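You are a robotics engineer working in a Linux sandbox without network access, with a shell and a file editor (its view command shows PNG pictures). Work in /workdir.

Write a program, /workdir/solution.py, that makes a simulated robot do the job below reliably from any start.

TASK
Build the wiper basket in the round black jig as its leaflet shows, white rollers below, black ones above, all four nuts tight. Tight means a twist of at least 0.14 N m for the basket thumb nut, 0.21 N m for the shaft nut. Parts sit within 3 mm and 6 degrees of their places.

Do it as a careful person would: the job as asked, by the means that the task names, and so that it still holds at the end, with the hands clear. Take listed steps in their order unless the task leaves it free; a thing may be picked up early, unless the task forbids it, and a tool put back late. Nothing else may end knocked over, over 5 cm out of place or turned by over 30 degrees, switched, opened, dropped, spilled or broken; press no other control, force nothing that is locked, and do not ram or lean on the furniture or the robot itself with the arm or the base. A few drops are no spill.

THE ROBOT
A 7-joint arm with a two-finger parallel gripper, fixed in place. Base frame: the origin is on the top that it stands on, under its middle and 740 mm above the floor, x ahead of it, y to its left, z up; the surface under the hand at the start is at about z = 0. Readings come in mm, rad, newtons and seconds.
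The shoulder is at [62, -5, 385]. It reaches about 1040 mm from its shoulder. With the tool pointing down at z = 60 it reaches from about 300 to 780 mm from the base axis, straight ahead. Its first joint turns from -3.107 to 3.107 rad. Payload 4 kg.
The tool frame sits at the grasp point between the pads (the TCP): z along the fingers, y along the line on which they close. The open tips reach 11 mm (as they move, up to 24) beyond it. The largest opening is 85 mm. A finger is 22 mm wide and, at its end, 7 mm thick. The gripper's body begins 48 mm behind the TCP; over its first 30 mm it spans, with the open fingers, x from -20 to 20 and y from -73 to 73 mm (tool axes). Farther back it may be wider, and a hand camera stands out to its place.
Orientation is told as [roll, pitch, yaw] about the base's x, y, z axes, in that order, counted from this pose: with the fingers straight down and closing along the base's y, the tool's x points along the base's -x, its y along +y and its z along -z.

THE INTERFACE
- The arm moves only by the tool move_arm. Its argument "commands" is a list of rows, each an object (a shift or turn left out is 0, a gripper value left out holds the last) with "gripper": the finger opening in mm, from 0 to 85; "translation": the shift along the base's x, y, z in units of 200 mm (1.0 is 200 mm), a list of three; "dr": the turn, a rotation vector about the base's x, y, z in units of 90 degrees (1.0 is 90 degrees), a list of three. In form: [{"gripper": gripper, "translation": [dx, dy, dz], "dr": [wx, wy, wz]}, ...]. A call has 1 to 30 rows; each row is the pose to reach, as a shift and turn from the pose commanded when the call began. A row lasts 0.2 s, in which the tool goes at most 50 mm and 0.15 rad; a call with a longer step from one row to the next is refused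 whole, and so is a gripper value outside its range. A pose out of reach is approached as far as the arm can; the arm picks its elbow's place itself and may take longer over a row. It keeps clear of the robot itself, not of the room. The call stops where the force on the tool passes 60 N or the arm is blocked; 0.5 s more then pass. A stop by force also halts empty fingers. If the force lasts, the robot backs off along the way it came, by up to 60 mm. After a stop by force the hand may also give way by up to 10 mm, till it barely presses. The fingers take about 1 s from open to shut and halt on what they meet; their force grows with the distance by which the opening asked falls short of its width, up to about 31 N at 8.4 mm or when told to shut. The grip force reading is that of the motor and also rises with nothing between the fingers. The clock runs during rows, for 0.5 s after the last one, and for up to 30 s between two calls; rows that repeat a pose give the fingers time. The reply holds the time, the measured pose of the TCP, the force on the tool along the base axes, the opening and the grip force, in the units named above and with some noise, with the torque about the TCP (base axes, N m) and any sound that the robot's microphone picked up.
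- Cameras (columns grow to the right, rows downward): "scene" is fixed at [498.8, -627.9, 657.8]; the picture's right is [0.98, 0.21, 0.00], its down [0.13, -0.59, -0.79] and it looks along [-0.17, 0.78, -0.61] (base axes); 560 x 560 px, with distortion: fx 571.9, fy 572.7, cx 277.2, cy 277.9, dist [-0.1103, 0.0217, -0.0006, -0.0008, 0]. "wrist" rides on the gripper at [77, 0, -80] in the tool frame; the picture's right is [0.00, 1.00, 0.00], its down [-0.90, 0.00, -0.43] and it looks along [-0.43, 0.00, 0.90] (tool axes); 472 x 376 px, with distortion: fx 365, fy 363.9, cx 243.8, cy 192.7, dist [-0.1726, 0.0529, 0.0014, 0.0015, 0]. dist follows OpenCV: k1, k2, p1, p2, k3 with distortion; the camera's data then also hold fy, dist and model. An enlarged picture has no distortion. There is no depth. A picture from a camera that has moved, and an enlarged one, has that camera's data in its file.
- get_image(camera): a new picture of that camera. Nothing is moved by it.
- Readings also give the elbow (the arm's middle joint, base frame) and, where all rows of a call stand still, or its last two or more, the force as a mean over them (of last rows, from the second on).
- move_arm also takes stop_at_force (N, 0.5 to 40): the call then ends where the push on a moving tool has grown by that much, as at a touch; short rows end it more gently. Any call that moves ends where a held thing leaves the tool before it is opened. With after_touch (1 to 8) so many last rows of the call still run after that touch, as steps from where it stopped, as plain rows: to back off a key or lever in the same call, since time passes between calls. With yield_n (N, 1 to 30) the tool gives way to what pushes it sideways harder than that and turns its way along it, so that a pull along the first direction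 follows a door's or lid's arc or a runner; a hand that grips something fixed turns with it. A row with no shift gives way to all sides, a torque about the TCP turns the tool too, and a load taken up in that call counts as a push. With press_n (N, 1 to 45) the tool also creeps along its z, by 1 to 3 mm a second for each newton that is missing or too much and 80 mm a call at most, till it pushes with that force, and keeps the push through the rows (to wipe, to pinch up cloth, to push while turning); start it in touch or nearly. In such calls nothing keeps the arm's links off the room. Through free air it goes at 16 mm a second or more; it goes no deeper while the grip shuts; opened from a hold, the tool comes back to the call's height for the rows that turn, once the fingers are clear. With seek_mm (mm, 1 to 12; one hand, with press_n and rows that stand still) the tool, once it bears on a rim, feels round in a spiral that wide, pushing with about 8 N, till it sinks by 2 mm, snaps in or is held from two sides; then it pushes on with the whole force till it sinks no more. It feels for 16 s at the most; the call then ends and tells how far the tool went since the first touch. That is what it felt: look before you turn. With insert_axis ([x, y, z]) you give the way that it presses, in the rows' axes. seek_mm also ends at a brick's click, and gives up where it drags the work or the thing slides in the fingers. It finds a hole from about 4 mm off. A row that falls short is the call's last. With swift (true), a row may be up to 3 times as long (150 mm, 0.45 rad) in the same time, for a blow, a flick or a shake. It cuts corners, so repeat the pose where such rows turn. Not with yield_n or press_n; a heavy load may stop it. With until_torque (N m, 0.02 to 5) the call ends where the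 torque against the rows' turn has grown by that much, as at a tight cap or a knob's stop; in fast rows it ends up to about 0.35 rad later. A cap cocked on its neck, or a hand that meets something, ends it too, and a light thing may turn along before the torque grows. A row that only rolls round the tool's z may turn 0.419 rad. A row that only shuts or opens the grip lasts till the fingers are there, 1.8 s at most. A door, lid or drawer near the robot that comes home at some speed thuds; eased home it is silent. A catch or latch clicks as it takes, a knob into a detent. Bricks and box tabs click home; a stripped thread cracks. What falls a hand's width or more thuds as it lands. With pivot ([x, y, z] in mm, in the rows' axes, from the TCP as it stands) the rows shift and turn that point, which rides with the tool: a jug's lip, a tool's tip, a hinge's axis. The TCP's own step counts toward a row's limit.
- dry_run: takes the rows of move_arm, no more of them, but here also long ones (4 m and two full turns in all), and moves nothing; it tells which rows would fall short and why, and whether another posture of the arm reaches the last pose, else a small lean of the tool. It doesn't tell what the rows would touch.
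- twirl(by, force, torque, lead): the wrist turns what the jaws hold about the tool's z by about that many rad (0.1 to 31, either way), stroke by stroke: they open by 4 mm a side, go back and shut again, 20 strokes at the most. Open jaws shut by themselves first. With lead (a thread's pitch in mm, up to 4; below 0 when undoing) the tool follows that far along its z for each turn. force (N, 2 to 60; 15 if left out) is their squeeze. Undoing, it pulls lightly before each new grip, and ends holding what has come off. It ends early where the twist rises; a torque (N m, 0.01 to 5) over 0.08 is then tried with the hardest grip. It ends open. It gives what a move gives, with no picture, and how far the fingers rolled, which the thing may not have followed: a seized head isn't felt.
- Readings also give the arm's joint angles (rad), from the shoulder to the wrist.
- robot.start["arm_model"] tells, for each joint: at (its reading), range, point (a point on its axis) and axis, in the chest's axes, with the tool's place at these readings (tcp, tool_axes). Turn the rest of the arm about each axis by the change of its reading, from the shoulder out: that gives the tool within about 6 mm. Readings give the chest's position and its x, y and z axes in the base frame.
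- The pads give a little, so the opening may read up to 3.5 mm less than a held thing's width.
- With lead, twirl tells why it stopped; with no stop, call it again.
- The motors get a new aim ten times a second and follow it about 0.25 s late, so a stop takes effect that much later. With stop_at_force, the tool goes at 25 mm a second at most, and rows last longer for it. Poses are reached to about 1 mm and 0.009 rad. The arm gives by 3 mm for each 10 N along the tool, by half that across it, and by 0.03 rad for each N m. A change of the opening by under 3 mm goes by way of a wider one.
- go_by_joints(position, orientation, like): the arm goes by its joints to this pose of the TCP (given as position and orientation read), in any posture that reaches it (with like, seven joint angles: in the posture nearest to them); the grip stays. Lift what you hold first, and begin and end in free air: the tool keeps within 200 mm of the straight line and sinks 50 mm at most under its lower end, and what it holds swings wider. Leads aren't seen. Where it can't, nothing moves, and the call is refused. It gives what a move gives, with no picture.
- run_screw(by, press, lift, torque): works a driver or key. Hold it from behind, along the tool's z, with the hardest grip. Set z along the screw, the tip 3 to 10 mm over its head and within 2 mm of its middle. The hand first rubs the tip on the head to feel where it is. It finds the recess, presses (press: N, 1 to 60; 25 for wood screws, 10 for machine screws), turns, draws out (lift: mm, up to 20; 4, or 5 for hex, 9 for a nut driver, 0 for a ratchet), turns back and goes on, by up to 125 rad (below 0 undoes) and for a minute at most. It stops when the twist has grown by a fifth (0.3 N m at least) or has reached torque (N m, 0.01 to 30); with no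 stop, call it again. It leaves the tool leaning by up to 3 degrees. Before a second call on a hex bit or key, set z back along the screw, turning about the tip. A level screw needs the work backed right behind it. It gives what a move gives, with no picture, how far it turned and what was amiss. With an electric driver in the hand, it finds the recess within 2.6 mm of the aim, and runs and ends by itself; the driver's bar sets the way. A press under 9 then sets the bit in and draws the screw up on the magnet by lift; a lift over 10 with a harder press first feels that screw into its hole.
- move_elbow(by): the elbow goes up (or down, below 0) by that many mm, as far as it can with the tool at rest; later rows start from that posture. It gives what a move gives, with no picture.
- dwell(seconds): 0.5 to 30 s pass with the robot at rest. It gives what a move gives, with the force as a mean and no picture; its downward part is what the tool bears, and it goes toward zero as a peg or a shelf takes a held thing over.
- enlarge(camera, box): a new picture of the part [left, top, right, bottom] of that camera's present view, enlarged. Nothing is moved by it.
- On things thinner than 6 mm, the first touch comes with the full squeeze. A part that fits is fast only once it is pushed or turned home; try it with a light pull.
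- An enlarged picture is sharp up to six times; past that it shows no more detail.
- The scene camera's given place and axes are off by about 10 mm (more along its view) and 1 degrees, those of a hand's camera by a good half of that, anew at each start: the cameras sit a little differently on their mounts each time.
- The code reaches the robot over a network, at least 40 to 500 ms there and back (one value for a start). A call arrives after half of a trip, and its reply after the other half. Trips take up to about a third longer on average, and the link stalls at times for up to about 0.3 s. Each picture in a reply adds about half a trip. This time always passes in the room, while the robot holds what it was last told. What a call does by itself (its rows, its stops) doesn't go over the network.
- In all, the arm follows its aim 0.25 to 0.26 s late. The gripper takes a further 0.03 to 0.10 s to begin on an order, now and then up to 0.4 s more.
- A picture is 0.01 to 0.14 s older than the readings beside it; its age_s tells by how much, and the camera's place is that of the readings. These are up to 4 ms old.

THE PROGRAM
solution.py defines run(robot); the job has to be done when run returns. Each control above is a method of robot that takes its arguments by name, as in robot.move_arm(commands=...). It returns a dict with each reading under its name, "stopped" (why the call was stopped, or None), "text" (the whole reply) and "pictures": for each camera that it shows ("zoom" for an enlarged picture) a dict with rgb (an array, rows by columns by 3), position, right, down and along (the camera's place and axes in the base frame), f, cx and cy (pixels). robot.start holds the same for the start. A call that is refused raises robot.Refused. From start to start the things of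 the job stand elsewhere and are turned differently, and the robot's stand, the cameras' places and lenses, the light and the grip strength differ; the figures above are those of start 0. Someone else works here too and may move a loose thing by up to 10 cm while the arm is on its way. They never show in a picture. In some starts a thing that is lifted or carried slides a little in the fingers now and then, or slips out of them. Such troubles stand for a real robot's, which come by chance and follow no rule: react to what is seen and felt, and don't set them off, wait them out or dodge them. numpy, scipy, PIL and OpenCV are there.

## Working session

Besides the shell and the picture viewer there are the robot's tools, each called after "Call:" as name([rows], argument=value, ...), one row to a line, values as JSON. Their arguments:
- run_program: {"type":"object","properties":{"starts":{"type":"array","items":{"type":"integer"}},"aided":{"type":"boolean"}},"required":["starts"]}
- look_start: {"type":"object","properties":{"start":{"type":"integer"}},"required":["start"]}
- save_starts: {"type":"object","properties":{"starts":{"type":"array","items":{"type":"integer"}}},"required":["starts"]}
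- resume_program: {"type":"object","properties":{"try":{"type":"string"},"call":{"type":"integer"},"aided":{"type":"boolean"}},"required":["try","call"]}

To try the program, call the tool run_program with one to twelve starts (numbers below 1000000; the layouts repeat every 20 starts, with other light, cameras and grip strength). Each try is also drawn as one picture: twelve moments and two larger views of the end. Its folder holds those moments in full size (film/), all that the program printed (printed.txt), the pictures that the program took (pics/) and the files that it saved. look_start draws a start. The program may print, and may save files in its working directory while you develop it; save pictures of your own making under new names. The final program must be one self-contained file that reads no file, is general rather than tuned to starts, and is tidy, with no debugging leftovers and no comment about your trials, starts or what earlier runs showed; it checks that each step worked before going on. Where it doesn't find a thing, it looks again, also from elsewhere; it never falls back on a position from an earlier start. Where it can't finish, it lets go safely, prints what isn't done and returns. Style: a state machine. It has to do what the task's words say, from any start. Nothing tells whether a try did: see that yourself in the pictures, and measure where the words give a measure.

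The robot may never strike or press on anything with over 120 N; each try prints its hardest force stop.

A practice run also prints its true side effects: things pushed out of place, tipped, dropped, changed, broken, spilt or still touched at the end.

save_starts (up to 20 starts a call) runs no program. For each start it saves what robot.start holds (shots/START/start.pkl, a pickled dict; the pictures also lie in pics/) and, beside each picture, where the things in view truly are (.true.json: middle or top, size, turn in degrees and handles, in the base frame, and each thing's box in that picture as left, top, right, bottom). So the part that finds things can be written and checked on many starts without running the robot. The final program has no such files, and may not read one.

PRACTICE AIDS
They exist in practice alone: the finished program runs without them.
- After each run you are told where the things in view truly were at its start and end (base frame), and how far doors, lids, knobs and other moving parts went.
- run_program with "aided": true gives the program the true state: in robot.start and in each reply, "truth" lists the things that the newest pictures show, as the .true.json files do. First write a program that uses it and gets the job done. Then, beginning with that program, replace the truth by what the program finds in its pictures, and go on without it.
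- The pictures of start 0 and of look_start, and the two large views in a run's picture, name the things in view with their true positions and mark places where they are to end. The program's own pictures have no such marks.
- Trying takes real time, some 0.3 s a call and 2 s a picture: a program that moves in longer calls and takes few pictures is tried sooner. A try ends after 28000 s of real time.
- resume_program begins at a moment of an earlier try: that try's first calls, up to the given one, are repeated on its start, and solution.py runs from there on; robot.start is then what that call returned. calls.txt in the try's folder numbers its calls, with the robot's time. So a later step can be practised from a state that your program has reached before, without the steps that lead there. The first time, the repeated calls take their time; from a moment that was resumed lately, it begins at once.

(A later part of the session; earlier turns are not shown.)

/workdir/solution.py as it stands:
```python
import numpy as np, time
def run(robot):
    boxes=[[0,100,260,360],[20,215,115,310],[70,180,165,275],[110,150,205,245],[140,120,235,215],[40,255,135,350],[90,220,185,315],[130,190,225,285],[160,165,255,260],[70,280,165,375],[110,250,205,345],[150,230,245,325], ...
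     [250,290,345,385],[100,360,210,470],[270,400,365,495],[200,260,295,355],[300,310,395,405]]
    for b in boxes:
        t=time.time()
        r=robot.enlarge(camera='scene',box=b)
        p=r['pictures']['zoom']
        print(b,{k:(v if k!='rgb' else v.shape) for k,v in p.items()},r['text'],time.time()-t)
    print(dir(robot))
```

Call:
run_program(starts=[19], aided=true)

```text
start 19: the program ran to its end; ended at 4 s after 18 calls; force stops 0; side effects: none; picture: runs/002_start19/film.png
truly, at the start (base frame, mm): rod cage middle [774.0, 254.0, 77.0], turned -128.0 degrees; steel spider middle [520.0, 356.0, 9.0], turned -146.0 degrees; steel spider middle [685.0, 150.0, 9.0], turned -126.0 degrees; white wiper roller middle [346.0, 16.0, 25.0], turned -90.0 degrees; white wiper roller middle [380.0, 51.0, 25.0], turned 138.0 degrees; white wiper roller middle [463.0, -60.0, 33.0], turned 27.0 degrees; black wiper roller middle [258.0, -128.0, 25.0], turned 75.0 degrees; black wiper roller middle [559.0, 244.0, 25.0], turned -52.0 degrees; black wiper roller middle [333.0, -148.0, 25.0], turned 148.0 degrees; spacer tube middle [437.0, -137.0, 19.0], turned 40.0 degrees; spreader dish middle [550.0, 45.0, 7.0], turned -65.0 degrees; basket thumb nut middle [589.0, 299.0, 8.0], turned -46.0 degrees; basket thumb nut middle [440.0, 275.0, 8.0], turned 123.0 degrees; basket thumb nut middle [219.0, 109.0, 8.0], turned -139.0 degrees; shaft nut middle [395.0, 216.0, 13.0], turned -130.0 degrees; wiper basket leaflet middle [698.0, -95.0, 133.0], turned -136.0 degrees
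truly, at the end (base frame, mm): rod cage middle [774.0, 254.0, 77.0], turned -128.0 degrees; steel spider middle [520.0, 356.0, 9.0], turned -146.0 degrees; steel spider middle [685.0, 150.0, 9.0], turned -126.0 degrees; white wiper roller middle [346.0, 16.0, 25.0], turned -90.0 degrees; white wiper roller middle [380.0, 51.0, 25.0], turned 138.0 degrees; white wiper roller middle [463.0, -60.0, 33.0], turned 27.0 degrees; black wiper roller middle [258.0, -128.0, 25.0], turned 75.0 degrees; black wiper roller middle [559.0, 244.0, 25.0], turned -52.0 degrees; black wiper roller middle [333.0, -148.0, 25.0], turned 148.0 degrees; spacer tube middle [437.0, -137.0, 19.0], turned 40.0 degrees; spreader dish middle [550.0, 45.0, 7.0], turned -65.0 degrees; basket thumb nut middle [589.0, 299.0, 8.0], turned -46.0 degrees; basket thumb nut middle [440.0, 275.0, 8.0], turned 123.0 degrees; basket thumb nut middle [219.0, 109.0, 8.0], turned -139.0 degrees; shaft nut middle [395.0, 216.0, 13.0], turned -130.0 degrees; wiper basket leaflet middle [698.0, -95.0, 133.0], turned -136.0 degrees
[180, 195, 275, 290] {'position': array([662.7, 664. , 819.2]), 'right': array([-0.9561,  0.293 ,  0.    ]), 'down': array([ 0.223 ,  0.7277, -0.6486]), 'along': array([-0.19  , -0.6202, -0.7611]), 'f': 2915.1, 'cx': 572.6, 'cy': 488.2, 'age_s': 0.058, 'rgb': (560, 560, 3)} 5.85 times; it has an f, cx and cy of its own 0.9838826656341553
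[250, 290, 345, 385] {'position': array([662.7, 664. , 819.2]), 'right': array([-0.9561,  0.293 ,  0.    ]), 'down': array([ 0.223 ,  0.7277, -0.6486]), 'along': array([-0.19  , -0.6202, -0.7611]), 'f': 2915.1, 'cx': 160.0, 'cy': -71.0, 'age_s': 0.057, 'rgb': (560, 560, 3)} 5.85 times; it has an f, cx and cy of its own 0.8300986289978027
[100, 360, 210, 470] {'position': array([662.7, 664. , 819.2]), 'right': array([-0.9561,  0.293 ,  0.    ]), 'down': array([ 0.223 ,  0.7277, -0.6486]), 'along': array([-0.19  , -0.6202, -0.7611]), 'f': 2415.6, 'cx': 886.6, 'cy': -399.9, 'age_s': 0.096, 'rgb': (560, 560, 3)} 4.85 times; it has an f, cx and cy of its own 0.9419267177581787
[270, 400, 365, 495] {'position': array([662.7, 664. , 819.2]), 'right': array([-0.9561,  0.293 ,  0.    ]), 'down': array([ 0.223 ,  0.7277, -0.6486]), 'along': array([-0.19  , -0.6202, -0.7611]), 'f': 2797.9, 'cx': 47.1, 'cy': -689.8, 'age_s': 0.116, 'rgb': (560, 560, 3)} 5.62 times; it has an f, cx and cy of its own 0.8185403347015381
[200, 260, 295, 355] {'position': array([662.7, 664. , 819.2]), 'right': array([-0.9561,  0.293 ,  0.    ]), 'down': array([ 0.223 ,  0.7277, -0.6486]), 'along': array([-0.19  , -0.6202, -0.7611]), 'f': 2920.4, 'cx': 455.1, 'cy': 105.7, 'age_s': 0.058, 'rgb': (560, 560, 3)} 5.86 times; it has an f, cx and cy of its own 0.9301667213439941
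[300, 310, 395, 405] {'position': array([662.7, 664. , 819.2]), 'right': array([-0.9561,  0.293 ,  0.    ]), 'down': array([ 0.223 ,  0.7277, -0.6486]), 'along': array([-0.19  , -0.6202, -0.7611]), 'f': 2883.6, 'cx': -132.3, 'cy': -185.8, 'age_s': 0.068, 'rgb': (560, 560, 3)} 5.79 times; it has an f, cx and cy of its own 0.8452763557434082
['Refused', '__class__', '__delattr__', '__dict__', '__dir__', '__doc__', '__eq__', '__firstlineno__', '__format__', '__ge__', '__getattr__', '__getattribute__', '__getstate__', '__gt__', '__hash__', '__init__', '__init_subclass__', '__le__', '__lt__', '__module__', '__ne__', '__new__', '__reduce__', '__reduce_ex__', '__repr__', '__setattr__', '__sizeof__', '__static_attributes__', '__str__', '__subclasshook__', '__weakref__', '_answer', '_n', 'start']
```

```bash
cd /workdir; ls -R runs/002_start19 | head -80; cat runs/002_start19/calls.txt | head; cat > mont.py <<'E'
import sys
from PIL import Image
def mont(files,out,cols=2,size=None):
    ims=[Image.open(f).convert('RGB') for f in files]
    if size: ims=[i.resize((size,int(i.height*size/i.width)),Image.LANCZOS) for i in ims]
    w=max(i.width for i in ims);h=max(i.height for i in ims)
    rows=(len(ims)+cols-1)//cols
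    im=Image.new('RGB',(w*cols,h*rows))
    for k,i in enumerate(ims): im.paste(i,((k%cols)*w,(k//cols)*h))
    im.save(out)
if __name__=='__main__':
    mont(sys.argv[4:],sys.argv[1],int(sys.argv[2]),int(sys.argv[3]))
E
f=(runs/002_start19/pics/*zoom*.png); python3 mont.py pics/a.png 2 0 ${f[@]:1:4};python3 mont.py pics/b.png 2 0 ${f[@]:5:4};python3 mont.py pics/c.png 2 0 ${f[@]:9:4};python3 mont.py pics/d.png 3 0 ${f[@]:13:5} ${f[0]}
```

```text
runs/002_start19:
calls.txt
film
film.png
pics
printed.txt
solution.py

runs/002_start19/film:
00_0s.png
01_0s.png
02_0s.png
03_0s.png
04_0s.png
05_0s.png
06_4s.png
07_4s.png
08_4s.png
09_4s.png
10_4s.png
11_4s.png

runs/002_start19/pics:
000_scene.json
000_scene.png
000_wrist.json
000_wrist.png
001_zoom.json
001_zoom.png
002_zoom.json
002_zoom.png
003_zoom.json
003_zoom.png
004_zoom.json
004_zoom.png
005_zoom.json
005_zoom.png
006_zoom.json
006_zoom.png
007_zoom.json
007_zoom.png
008_zoom.json
008_zoom.png
009_zoom.json
009_zoom.png
010_zoom.json
010_zoom.png
011_zoom.json
011_zoom.png
012_zoom.json
012_zoom.png
013_zoom.json
013_zoom.png
014_zoom.json
014_zoom.png
015_zoom.json
015_zoom.png
016_zoom.json
016_zoom.png
017_zoom.json
017_zoom.png
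018_zoom.json
018_zoom.png
1 0.1 s enlarge
2 0.3 s enlarge
3 0.6 s enlarge
4 0.7 s enlarge
5 1.0 s enlarge
6 1.2 s enlarge
7 1.4 s enlarge
8 1.6 s enlarge
9 1.9 s enlarge
10 2.1 s enlarge
```

View /workdir/pics/a.png

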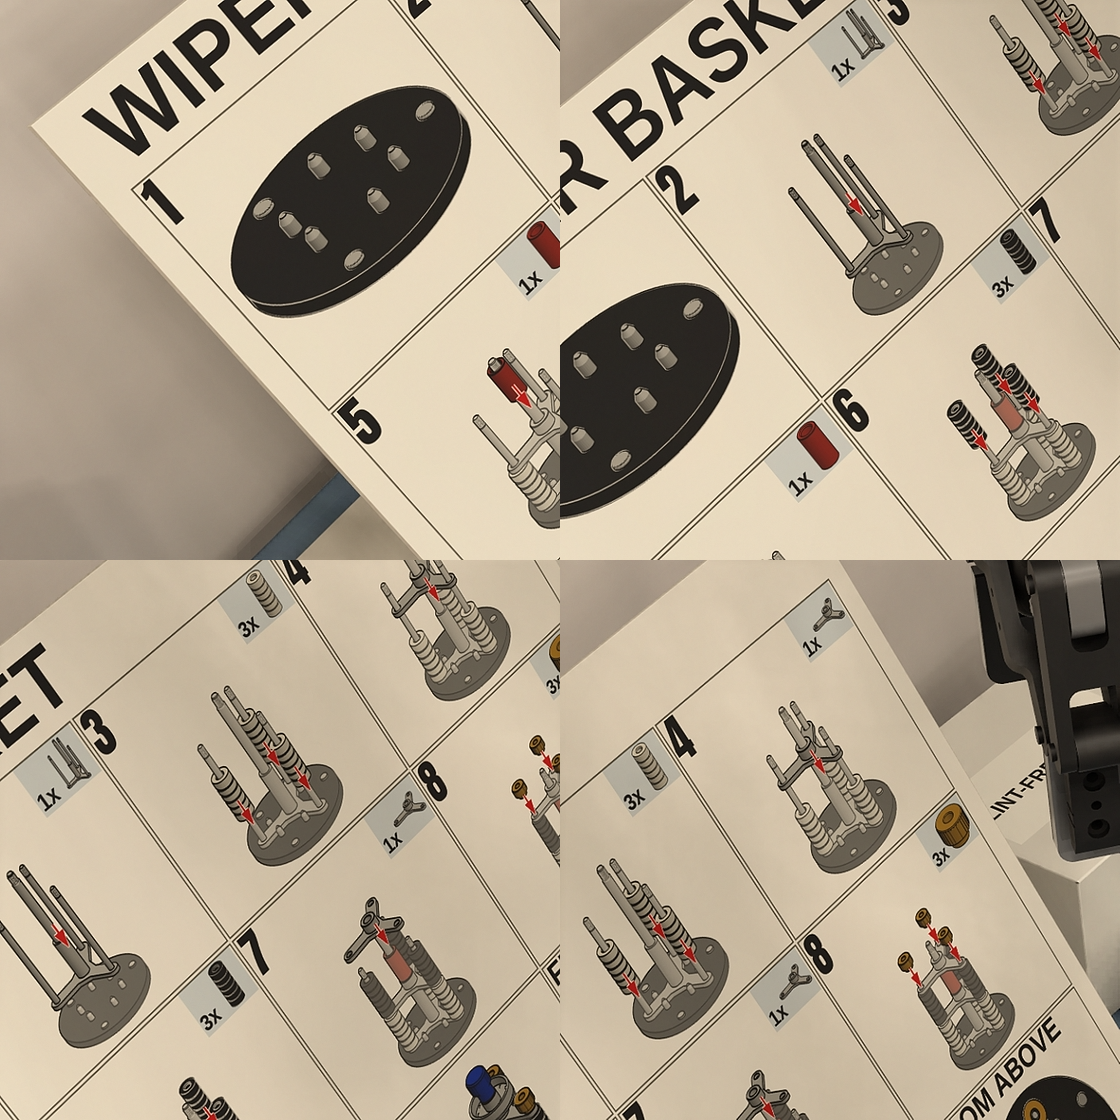

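View /workdir/pics/b.png

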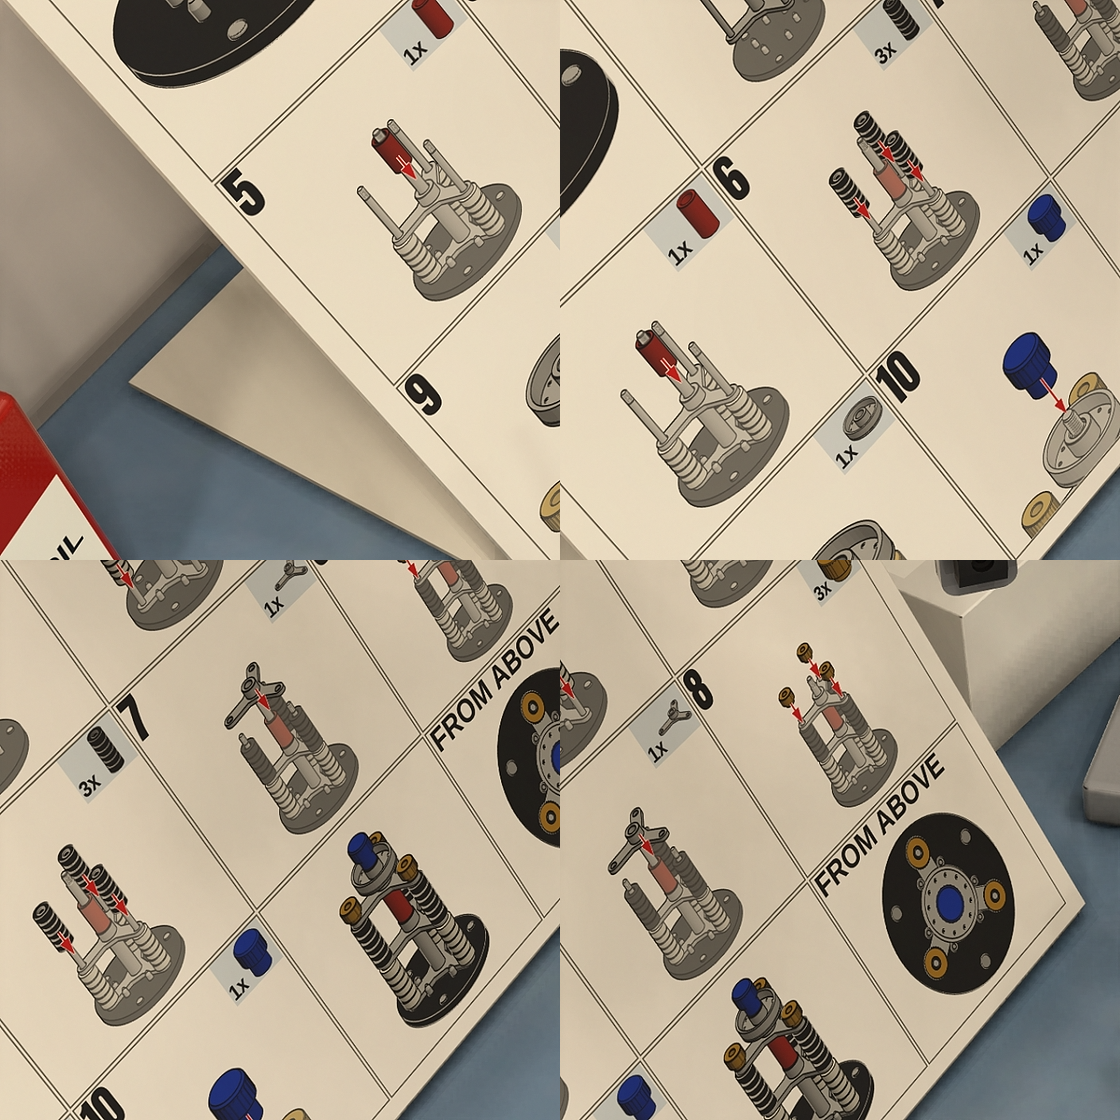

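View /workdir/pics/c.png

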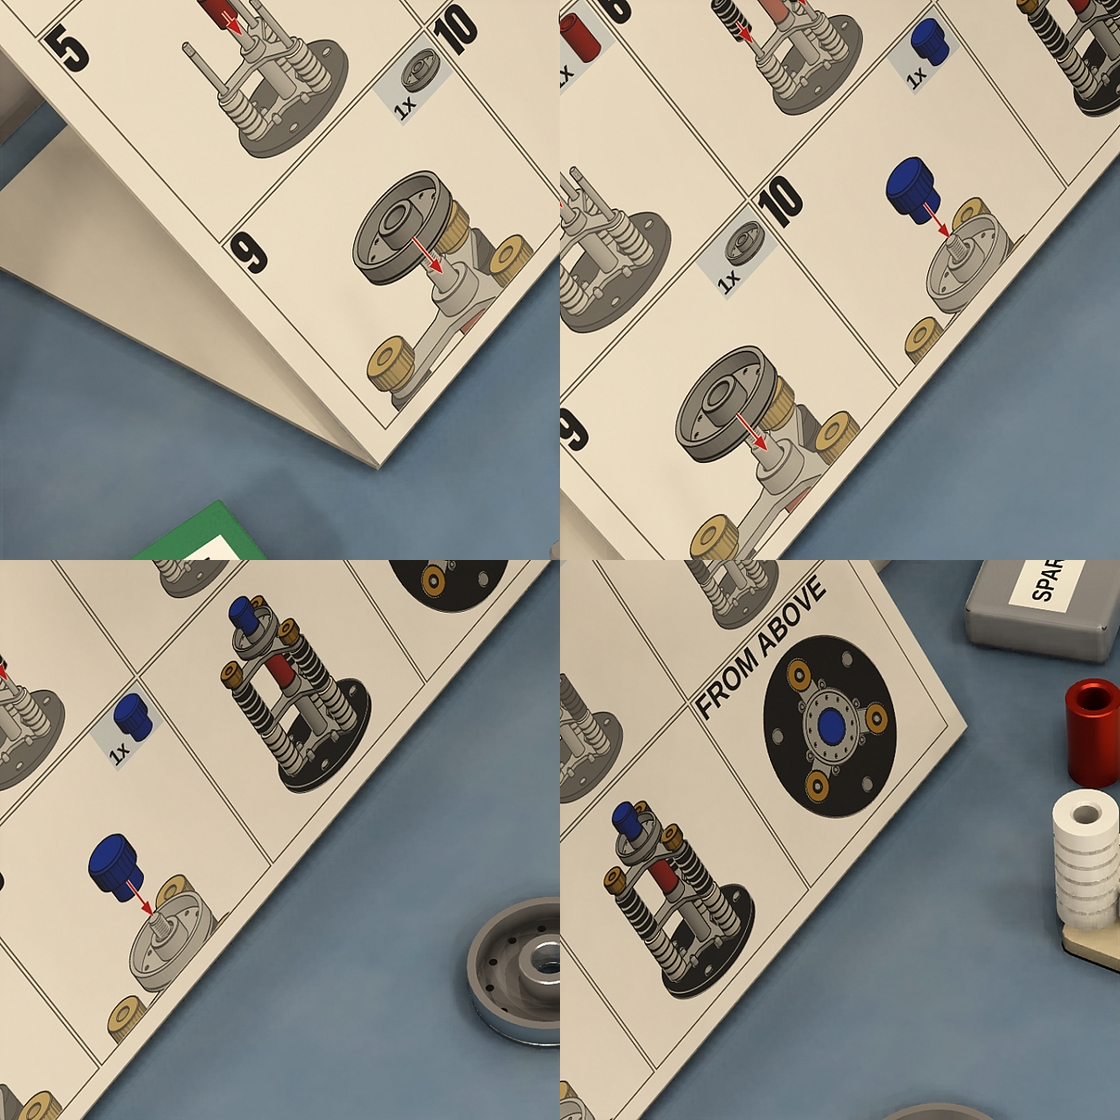

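View /workdir/pics/d.png

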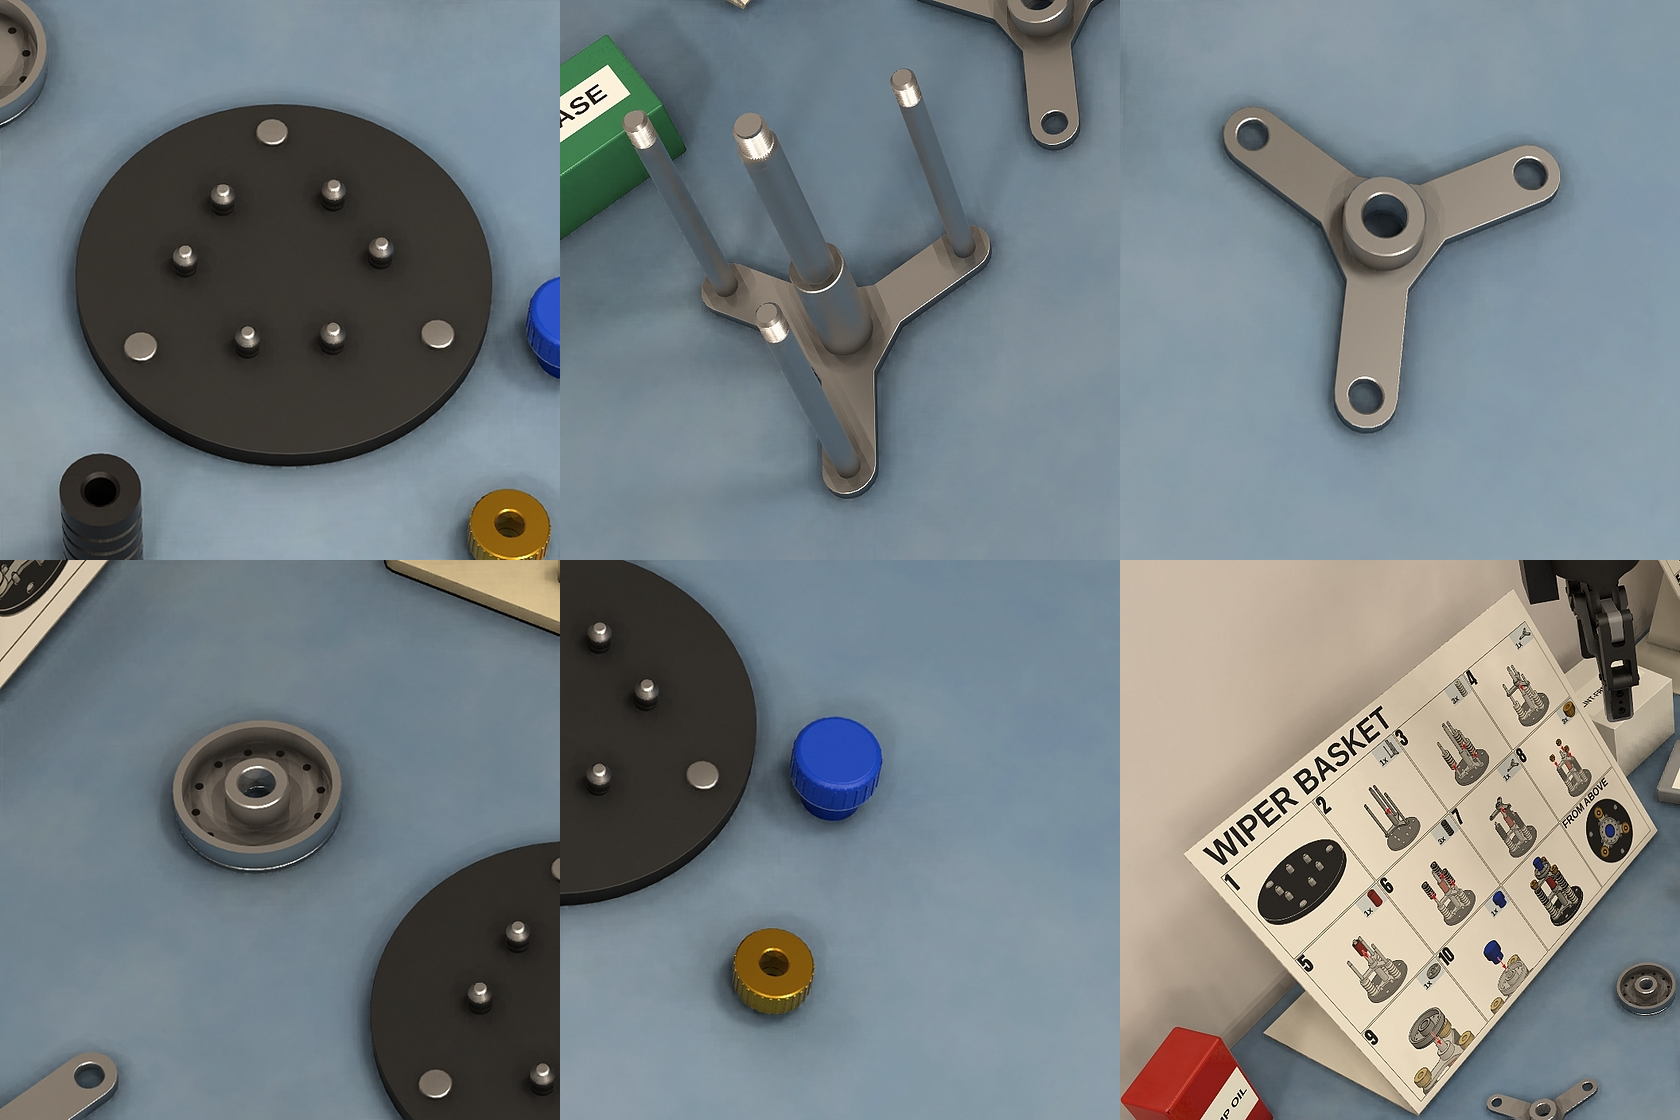

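View /workdir/runs/002_start19/film.png

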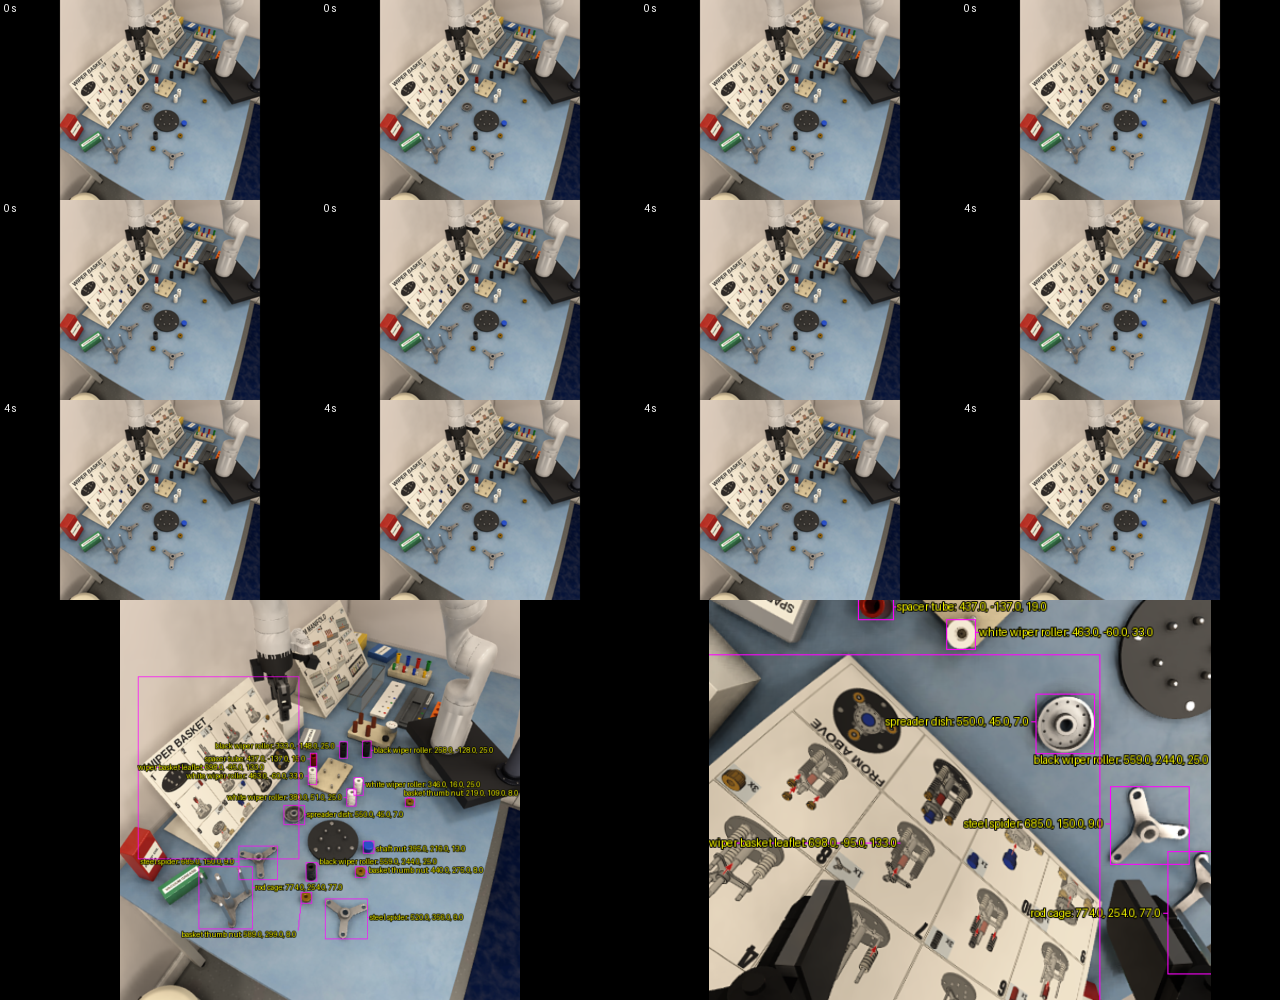

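```bash
cd /workdir; python3 -c "
import json,pickle
seen={}
for s in range(20):
  for c in ['scene','wrist']:
    t=json.load(open(f'shots/{s}/pics/000_{c}.true.json'))
    for x in t['things']:
        if x['name'] not in seen or set(x)-set(seen[x['name']]): seen[x['name']]=x; print(s,c,x)
    if set(t)-{'time_s','things'}: print(t.keys())
for s in range(20):
    d=pickle.load(open(f'shots/{s}/start.pkl','rb'))
    p=d['pictures']
    print(s,p['scene']['f'],p['scene']['dist'],p['scene']['rgb'].shape,'|',p['wrist']['f'],p['wrist']['cx'],p['wrist']['cy'],p['wrist']['dist'],p['wrist']['rgb'].shape,(p['wrist']['position']-d['position']).round(1),p['wrist']['along'])
"
```

```text
0 scene {'name': 'rod cage', 'centre': [170.0, 320.0, 77.0], 'size': [101.0, 90.0, 155.0], 'yaw': 156.0, 'tilt': 0, 'foot_top_z': [0.0, 155.0], 'box': [206, 165, 254, 245]}
0 scene {'name': 'steel spider', 'centre': [181.0, 107.0, 9.0], 'size': [101.0, 90.0, 17.0], 'yaw': 130.0, 'tilt': 0, 'foot_top_z': [0.0, 17.0], 'box': [170, 276, 228, 310]}
0 scene {'name': 'white wiper roller', 'centre': [581.0, -160.0, 25.0], 'size': [24.0, 24.0, 50.0], 'yaw': 26.0, 'tilt': 0, 'foot_top_z': [0.0, 50.0], 'box': [406, 436, 431, 474]}
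0 scene {'name': 'black wiper roller', 'centre': [412.0, -19.0, 25.0], 'size': [24.0, 24.0, 50.0], 'yaw': 111.0, 'tilt': 0, 'foot_top_z': [0.0, 50.0], 'box': [302, 343, 319, 377]}
0 scene {'name': 'spacer tube', 'centre': [435.0, 76.0, 19.0], 'size': [22.0, 22.0, 39.0], 'yaw': 40.0, 'tilt': 0, 'foot_top_z': [0.0, 39.0], 'box': [327, 311, 341, 337]}
0 scene {'name': 'spreader dish', 'centre': [451.0, 172.0, 7.0], 'size': [58.0, 58.0, 14.0], 'yaw': 120.0, 'tilt': 0, 'foot_top_z': [0.0, 14.0], 'box': [333, 283, 367, 309]}
0 scene {'name': 'basket thumb nut', 'centre': [333.0, 132.0, 8.0], 'size': [24.0, 24.0, 16.0], 'yaw': -61.0, 'tilt': 0, 'foot_top_z': [0.0, 16.0], 'box': [274, 292, 287, 305]}
0 scene {'name': 'shaft nut', 'centre': [281.0, -77.0, 13.0], 'size': [28.0, 28.0, 26.0], 'yaw': -34.0, 'tilt': 0, 'foot_top_z': [0.0, 27.0], 'box': [207, 366, 227, 389]}
0 scene {'name': 'roller peg stand', 'centre': [562.0, -25.0, 11.0], 'size': [136.0, 88.0, 22.0], 'yaw': -45.0, 'tilt': 0, 'foot_top_z': [0.0, 22.0], 'box': [357, 349, 459, 433]}
3 scene {'name': 'wiper basket leaflet', 'centre': [674.0, -114.0, 133.0], 'size': [420.0, 193.0, 265.0], 'yaw': -134.0, 'tilt': 0, 'foot_top_z': [0.0, 265.0], 'box': [61, 79, 306, 304]}
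4 scene {'name': 'spare seal tin', 'centre': [559.0, -177.0, 11.0], 'size': [95.0, 60.0, 22.0], 'yaw': -121.0, 'tilt': 0, 'foot_top_z': [0.0, 22.0], 'box': [301, 185, 340, 215]}
7 scene {'name': 'amber vial', 'centre': [396.0, 71.0, 32.0], 'size': [18.0, 18.0, 55.0], 'yaw': -90.0, 'tilt': 0, 'foot_top_z': [4.0, 59.0], 'box': [284, 209, 290, 222]}
9 scene {'name': 'lint-free wipe carton', 'centre': [491.0, -350.0, 40.0], 'size': [115.0, 115.0, 80.0], 'yaw': -141.0, 'tilt': 0, 'foot_top_z': [0.0, 80.0], 'box': [174, 150, 218, 198]}
0 571.9 [-0.1103  0.0217 -0.0006 -0.0008  0.    ] (560, 560, 3) | 365.0 243.8 192.7 [-0.1726  0.0529  0.0014  0.0015  0.    ] (376, 472, 3) [-76.5  -0.4  80.6] [ 4.289e-01 -9.000e-04 -9.034e-01]
1 643.1 [-0.1103  0.0217 -0.0006 -0.0008  0.    ] (560, 560, 3) | 365.0 243.8 192.7 [-0.1726  0.0529  0.0014  0.0015  0.    ] (376, 472, 3) [-76.7  -0.3  80.5] [ 4.297e-01  5.000e-04 -9.029e-01]
2 670.4 [-0.1103  0.0217 -0.0006 -0.0008  0.    ] (560, 560, 3) | 365.0 243.8 192.7 [-0.1726  0.0529  0.0014  0.0015  0.    ] (376, 472, 3) [-76.6   0.4  80.6] [ 0.4315 -0.0016 -0.9021]
3 537.0 [-0.1103  0.0217 -0.0006 -0.0008  0.    ] (560, 560, 3) | 365.0 243.8 192.7 [-0.1726  0.0529  0.0014  0.0015  0.    ] (376, 472, 3) [-76.8   0.6  80.5] [ 4.291e-01  7.000e-04 -9.032e-01]
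4 501.9 [-0.1103  0.0217 -0.0006 -0.0008  0.    ] (560, 560, 3) | 365.0 243.8 192.7 [-0.1726  0.0529  0.0014  0.0015  0.    ] (376, 472, 3) [-76.4   0.   80.3] [ 4.309e-01 -3.000e-04 -9.024e-01]
5 461.5 [-0.1103  0.0217 -0.0006 -0.0008  0.    ] (560, 560, 3) | 365.0 243.8 192.7 [-0.1726  0.0529  0.0014  0.0015  0.    ] (376, 472, 3) [-76.9  -0.5  80.5] [ 4.295e-01  6.000e-04 -9.031e-01]
6 471.2 [-0.1103  0.0217 -0.0006 -0.0008  0.    ] (560, 560, 3) | 365.0 243.8 192.7 [-0.1726  0.0529  0.0014  0.0015  0.    ] (376, 472, 3) [-76.6  -0.2  80.3] [ 4.308e-01  4.000e-04 -9.024e-01]
7 670.4 [-0.1103  0.0217 -0.0006 -0.0008  0.    ] (560, 560, 3) | 365.0 243.8 192.7 [-0.1726  0.0529  0.0014  0.0015  0.    ] (376, 472, 3) [-76.5  -0.1  80.2] [ 4.312e-01 -3.000e-04 -9.023e-01]
8 441.8 [-0.1103  0.0217 -0.0006 -0.0008  0.    ] (560, 560, 3) | 365.0 243.8 192.7 [-0.1726  0.0529  0.0014  0.0015  0.    ] (376, 472, 3) [-76.5   0.1  80.6] [ 4.303e-01 -1.000e-04 -9.027e-01]
9 456.9 [-0.1103  0.0217 -0.0006 -0.0008  0.    ] (560, 560, 3) | 365.0 243.8 192.7 [-0.1726  0.0529  0.0014  0.0015  0.    ] (376, 472, 3) [-76.2  -0.4  80.6] [ 0.4308  0.0013 -0.9024]
10 493.5 [-0.1103  0.0217 -0.0006 -0.0008  0.    ] (560, 560, 3) | 365.0 243.8 192.7 [-0.1726  0.0529  0.0014  0.0015  0.    ] (376, 472, 3) [-77.2   0.2  80.6] [ 4.311e-01  1.000e-04 -9.023e-01]
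11 477.5 [-0.1103  0.0217 -0.0006 -0.0008  0.    ] (560, 560, 3) | 365.0 243.8 192.7 [-0.1726  0.0529  0.0014  0.0015  0.    ] (376, 472, 3) [-76.6   0.2  80.6] [ 4.324e-01 -1.000e-04 -9.017e-01]
12 670.4 [-0.1103  0.0217 -0.0006 -0.0008  0.    ] (560, 560, 3) | 365.0 243.8 192.7 [-0.1726  0.0529  0.0014  0.0015  0.    ] (376, 472, 3) [-77.5   0.   80.6] [ 0.4299 -0.     -0.9029]
13 670.4 [-0.1103  0.0217 -0.0006 -0.0008  0.    ] (560, 560, 3) | 365.0 243.8 192.7 [-0.1726  0.0529  0.0014  0.0015  0.    ] (376, 472, 3) [-77.2  -0.4  80.2] [ 4.317e-01  4.000e-04 -9.020e-01]
14 503.1 [-0.1103  0.0217 -0.0006 -0.0008  0.    ] (560, 560, 3) | 365.0 243.8 192.7 [-0.1726  0.0529  0.0014  0.0015  0.    ] (376, 472, 3) [-76.7  -0.7  80.4] [ 0.4302  0.0011 -0.9027]
15 486.2 [-0.1103  0.0217 -0.0006 -0.0008  0.    ] (560, 560, 3) | 365.0 243.8 192.7 [-0.1726  0.0529  0.0014  0.0015  0.    ] (376, 472, 3) [-77.4  -0.1  80.4] [ 0.431   0.002  -0.9024]
16 670.4 [-0.1103  0.0217 -0.0006 -0.0008  0.    ] (560, 560, 3) | 365.0 243.8 192.7 [-0.1726  0.0529  0.0014  0.0015  0.    ] (376, 472, 3) [-77.3  -0.5  80.4] [ 0.4298  0.0011 -0.903 ]
17 588.7 [-0.1103  0.0217 -0.0006 -0.0008  0.    ] (560, 560, 3) | 365.0 243.8 192.7 [-0.1726  0.0529  0.0014  0.0015  0.    ] (376, 472, 3) [-77.6   0.   80.5] [ 4.314e-01 -5.000e-04 -9.022e-01]
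18 525.8 [-0.1103  0.0217 -0.0006 -0.0008  0.    ] (560, 560, 3) | 365.0 243.8 192.7 [-0.1726  0.0529  0.0014  0.0015  0.    ] (376, 472, 3) [-76.7   0.1  80. ] [ 4.311e-01  5.000e-04 -9.023e-01]
19 498.0 [-0.1103  0.0217 -0.0006 -0.0008  0.    ] (560, 560, 3) | 365.0 243.8 192.7 [-0.1726  0.0529  0.0014  0.0015  0.    ] (376, 472, 3) [-76.5   0.4  80.6] [ 0.4317  0.0012 -0.902 ]
```

```bash
cd /workdir; mkdir -p dev; cat > dev/base.py <<'E'
import numpy as np, time, pickle
from scipy.spatial.transform import Rotation as Rot
DOWN=np.diag([-1.,1,-1])
def rot_of(r): return Rot.from_euler('xyz',r['orientation']).as_matrix()@DOWN
def tool(yaw,tilt=0,az=0):
    R=Rot.from_rotvec([0,0,yaw]).as_matrix()@DOWN
    return Rot.from_rotvec(tilt*np.array([np.sin(az),-np.cos(az),0])).as_matrix()@R
class A:
    def __init__(s,robot):
        s.robot=robot; s.r=robot.start; s.log=[]
    @property
    def p(s): return np.array(s.r['position'])
    @property
    def R(s): return rot_of(s.r)
    def go(s,p=None,R=None,g=None,step=40,hold=0,show=True,**kw):
        p=s.p if p is None else np.array(p,float); R=s.R if R is None else R
        d=p-s.p; w=Rot.from_matrix(R@s.R.T).as_rotvec()
        n=int(max(1,np.ceil(np.linalg.norm(d)/step),np.ceil(np.linalg.norm(w)/0.14)))
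        m=min(n,30-hold)
        rows=[dict(translation=list(d*min(i+1,m)/n/200),dr=list(w*min(i+1,m)/n/(np.pi/2))) for i in range(m+hold)]
        if g is not None:
            for r in rows: r['gripper']=g
        t=time.time()
        s.r=s.robot.move_arm(commands=rows,**kw)
        if show: print('go',p.round(1),'n',n,'real %.1f'%(time.time()-t),s.brief(),'rerr',Rot.from_matrix(R@s.R.T).as_rotvec().round(4))
        if m<n and not s.r['stopped']: s.go(p,R,g,step,hold,show,**kw)
        return s.r
    def brief(s):
        r=s.r
        return f"t {r['time']} p {r['position']} F {r['contact_force']} T {r['wrist_torque']} w {r['grip_width']} gf {r['grip_force']} q {r['joint angles']} stop {r['stopped']}"
    def pic(s,cam='wrist',box=None,tag=''):
        t=time.time()
        r=s.robot.get_image(camera=cam) if box is None else s.robot.enlarge(camera=cam,box=box)
        p=list(r['pictures'].values())[0]
        s.log.append(dict(tag=tag,cam=cam,box=box,pic=p,p=s.p,R=s.R,truth=r.get('truth'),w=s.r['grip_width']))
        return p
    def save(s): pickle.dump(s.log,open('log.pkl','wb'))
E
cat dev/base.py > solution.py; cat >> solution.py <<'E'
def run(robot):
    a=A(robot)
    print(robot.start.keys())
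    r=a.go([490,165,300],tool(0))
    print(r.keys(), r['text'], r['pictures'].keys())
    t=time.time(); r=robot.get_image(camera='wrist'); print(r.keys(),r['text'],time.time()-t)
    r=robot.dwell(seconds=1); print(r.keys(),r['text'])
    r=robot.dry_run(commands=[dict(translation=[2,0,-1])]); print(r)
    r=robot.dry_run(commands=[dict(translation=[-1.4,-.5,-1.2])]); print(r)
    r=robot.dry_run(commands=[dict(translation=[0,0,-1.2])]); print(r)
    for yaw in [0,-1,-2,-1,0,1,2,3]:
        a.go([490,165,120],tool(yaw))
        a.go([490,165,120],tool(yaw))
        a.pic(tag='jig'); a.pic(box=[100,50,380,330],tag='jigz')
    a.go([490,165,120],tool(1.5))
    a.go([490,165,120],tool(0))
    for g in [85,60,40,24,12,0]:
        a.go(g=g,hold=4)
        a.pic(tag='g'); 
    a.save()
E
```

```text
(no output)
```

Call:
run_program(starts=[19], aided=true)

```text
start 19: the program ran to its end; ended at 48 s after 52 calls; force stops 0; side effects: none; picture: runs/003_start19/film.png
truly, at the start (base frame, mm): rod cage middle [774.0, 254.0, 77.0], turned -128.0 degrees; steel spider middle [520.0, 356.0, 9.0], turned -146.0 degrees; steel spider middle [685.0, 150.0, 9.0], turned -126.0 degrees; white wiper roller middle [346.0, 16.0, 25.0], turned -90.0 degrees; white wiper roller middle [380.0, 51.0, 25.0], turned 138.0 degrees; white wiper roller middle [463.0, -60.0, 33.0], turned 27.0 degrees; black wiper roller middle [258.0, -128.0, 25.0], turned 75.0 degrees; black wiper roller middle [559.0, 244.0, 25.0], turned -52.0 degrees; black wiper roller middle [333.0, -148.0, 25.0], turned 148.0 degrees; spacer tube middle [437.0, -137.0, 19.0], turned 40.0 degrees; spreader dish middle [550.0, 45.0, 7.0], turned -65.0 degrees; basket thumb nut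 middle [589.0, 299.0, 8.0], turned -46.0 degrees; basket thumb nut middle [440.0, 275.0, 8.0], turned 123.0 degrees; basket thumb nut middle [219.0, 109.0, 8.0], turned -139.0 degrees; shaft nut middle [395.0, 216.0, 13.0], turned -130.0 degrees; wiper basket leaflet middle [698.0, -95.0, 133.0], turned -136.0 degrees
truly, at the end (base frame, mm): rod cage middle [774.0, 254.0, 77.0], turned -128.0 degrees; steel spider middle [520.0, 356.0, 9.0], turned -146.0 degrees; steel spider middle [685.0, 150.0, 9.0], turned -126.0 degrees; white wiper roller middle [346.0, 16.0, 25.0], turned -90.0 degrees; white wiper roller middle [380.0, 51.0, 25.0], turned 138.0 degrees; white wiper roller middle [463.0, -60.0, 33.0], turned 27.0 degrees; black wiper roller middle [258.0, -128.0, 25.0], turned 75.0 degrees; black wiper roller middle [559.0, 244.0, 25.0], turned -52.0 degrees; spacer tube middle [437.0, -137.0, 19.0], turned 40.0 degrees; spreader dish middle [550.0, 45.0, 7.0], turned -65.0 degrees; basket thumb nut middle [589.0, 299.0, 8.0], turned -46.0 degrees; basket thumb nut middle [440.0, 275.0, 8.0], turned 123.0 degrees; basket thumb nut middle [219.0, 109.0, 8.0], turned -139.0 degrees; shaft nut middle [395.0, 216.0, 13.0], turned -130.0 degrees; wiper basket leaflet middle [698.0, -95.0, 133.0], turned -136.0 degrees; vacuum grease carton middle [870.0, 177.0, 18.0], turned -155.0 degrees
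03 ]
go [490. 165. 120.] n 8 real 1.7 t 24.5 p [490.2, 165.8, 120.3] F [-0.3, -0.4, -0.3] T [0.02, -0.01, 0.0] w 85.1 gf 0.1 q [1.119, 1.496, 1.677, 1.829, -1.466, 1.656, -0.414] stop None rerr [ 0.0021 -0.0045 -0.009 ]
go [490. 165. 120.] n 1 real 1.2 t 25.3 p [489.9, 164.4, 119.3] F [0.0, 0.0, 0.1] T [0.0, -0.01, -0.03] w 85.1 gf 0.2 q [1.117, 1.497, 1.676, 1.833, -1.468, 1.655, -0.419] stop None rerr [ 0.0017 -0.0036  0.001 ]
go [490. 165. 120.] n 8 real 1.6 t 28.1 p [490.4, 165.4, 120.1] F [0.5, 0.0, -0.1] T [0.02, 0.01, 0.03] w 85.1 gf 0.1 q [1.115, 1.466, 1.644, 1.836, -1.456, 1.62, 0.576] stop None rerr [-0.0074 -0.0019  0.009 ]
go [490. 165. 120.] n 1 real 0.7 t 28.9 p [489.9, 164.8, 119.8] F [-0.4, -0.4, -0.5] T [0.0, 0.03, -0.03] w 85.1 gf 0.1 q [1.124, 1.47, 1.649, 1.84, -1.452, 1.613, 0.583] stop None rerr [ 0.0044  0.0024 -0.002 ]
go [490. 165. 120.] n 11 real 1.7 t 32.2 p [489.1, 165.4, 120.6] F [0.2, 0.1, 0.4] T [-0.01, -0.03, -0.03] w 85.1 gf 0.1 q [1.122, 1.504, 1.689, 1.843, -1.478, 1.665, -0.916] stop None rerr [-0.0017  0.0041  0.004 ]
go [490. 165. 120.] n 11 real 2.4 t 35.0 p [490.3, 164.6, 119.9] F [1.5, 0.2, -0.2] T [0.0, 0.0, 0.0] w 85.1 gf 0.0 q [1.115, 1.531, 1.716, 1.841, -1.497, 1.7, -2.405] stop None rerr [-0.003  0.002 -0.004]
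go [490.3 164.6 119.9] n 1 real 1.1 t 36.7 p [490.3, 164.8, 120.0] F [-0.9, -0.2, 0.1] T [0.01, 0.02, 0.02] w 85.1 gf 0.0 q [1.115, 1.529, 1.714, 1.841, -1.497, 1.7, -2.402] stop None rerr [-0.002 -0.    -0.003]
go [490.3 164.8 120. ] n 1 real 1.2 t 39.0 p [490.3, 164.8, 120.0] F [-0.8, -0.2, -0.3] T [0.03, 0.01, 0.01] w 60.5 gf 0.0 q [1.115, 1.529, 1.714, 1.841, -1.497, 1.7, -2.402] stop None rerr [0. 0. 0.]
go [490.3 164.8 120. ] n 1 real 1.3 t 41.3 p [490.3, 164.7, 120.0] F [0.6, -0.2, 0.7] T [0.03, 0.0, -0.03] w 40.6 gf 0.0 q [1.115, 1.529, 1.714, 1.841, -1.497, 1.7, -2.402] stop None rerr [0.001 0.    0.   ]
go [490.3 164.7 120. ] n 1 real 1.1 t 43.5 p [490.3, 164.7, 120.0] F [-0.3, -0.3, 0.5] T [0.02, 0.0, 0.0] w 24.3 gf 0.1 q [1.115, 1.529, 1.714, 1.841, -1.497, 1.7, -2.402] stop None rerr [0. 0. 0.]
go [490.3 164.7 120. ] n 1 real 1.0 t 45.8 p [490.3, 164.7, 119.9] F [-0.2, -0.1, -0.3] T [0.05, 0.02, -0.01] w 12.4 gf 0.0 q [1.115, 1.529, 1.714, 1.841, -1.497, 1.7, -2.402] stop None rerr [0. 0. 0.]
go [490.3 164.7 119.9] n 1 real 1.5 t 47.9 p [490.3, 164.7, 119.9] F [-0.9, 0.8, -0.1] T [0.02, 0.02, -0.01] w 0.0 gf 26.4 q [1.115, 1.529, 1.714, 1.841, -1.497, 1.7, -2.402] stop None rerr [0. 0. 0.]
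```

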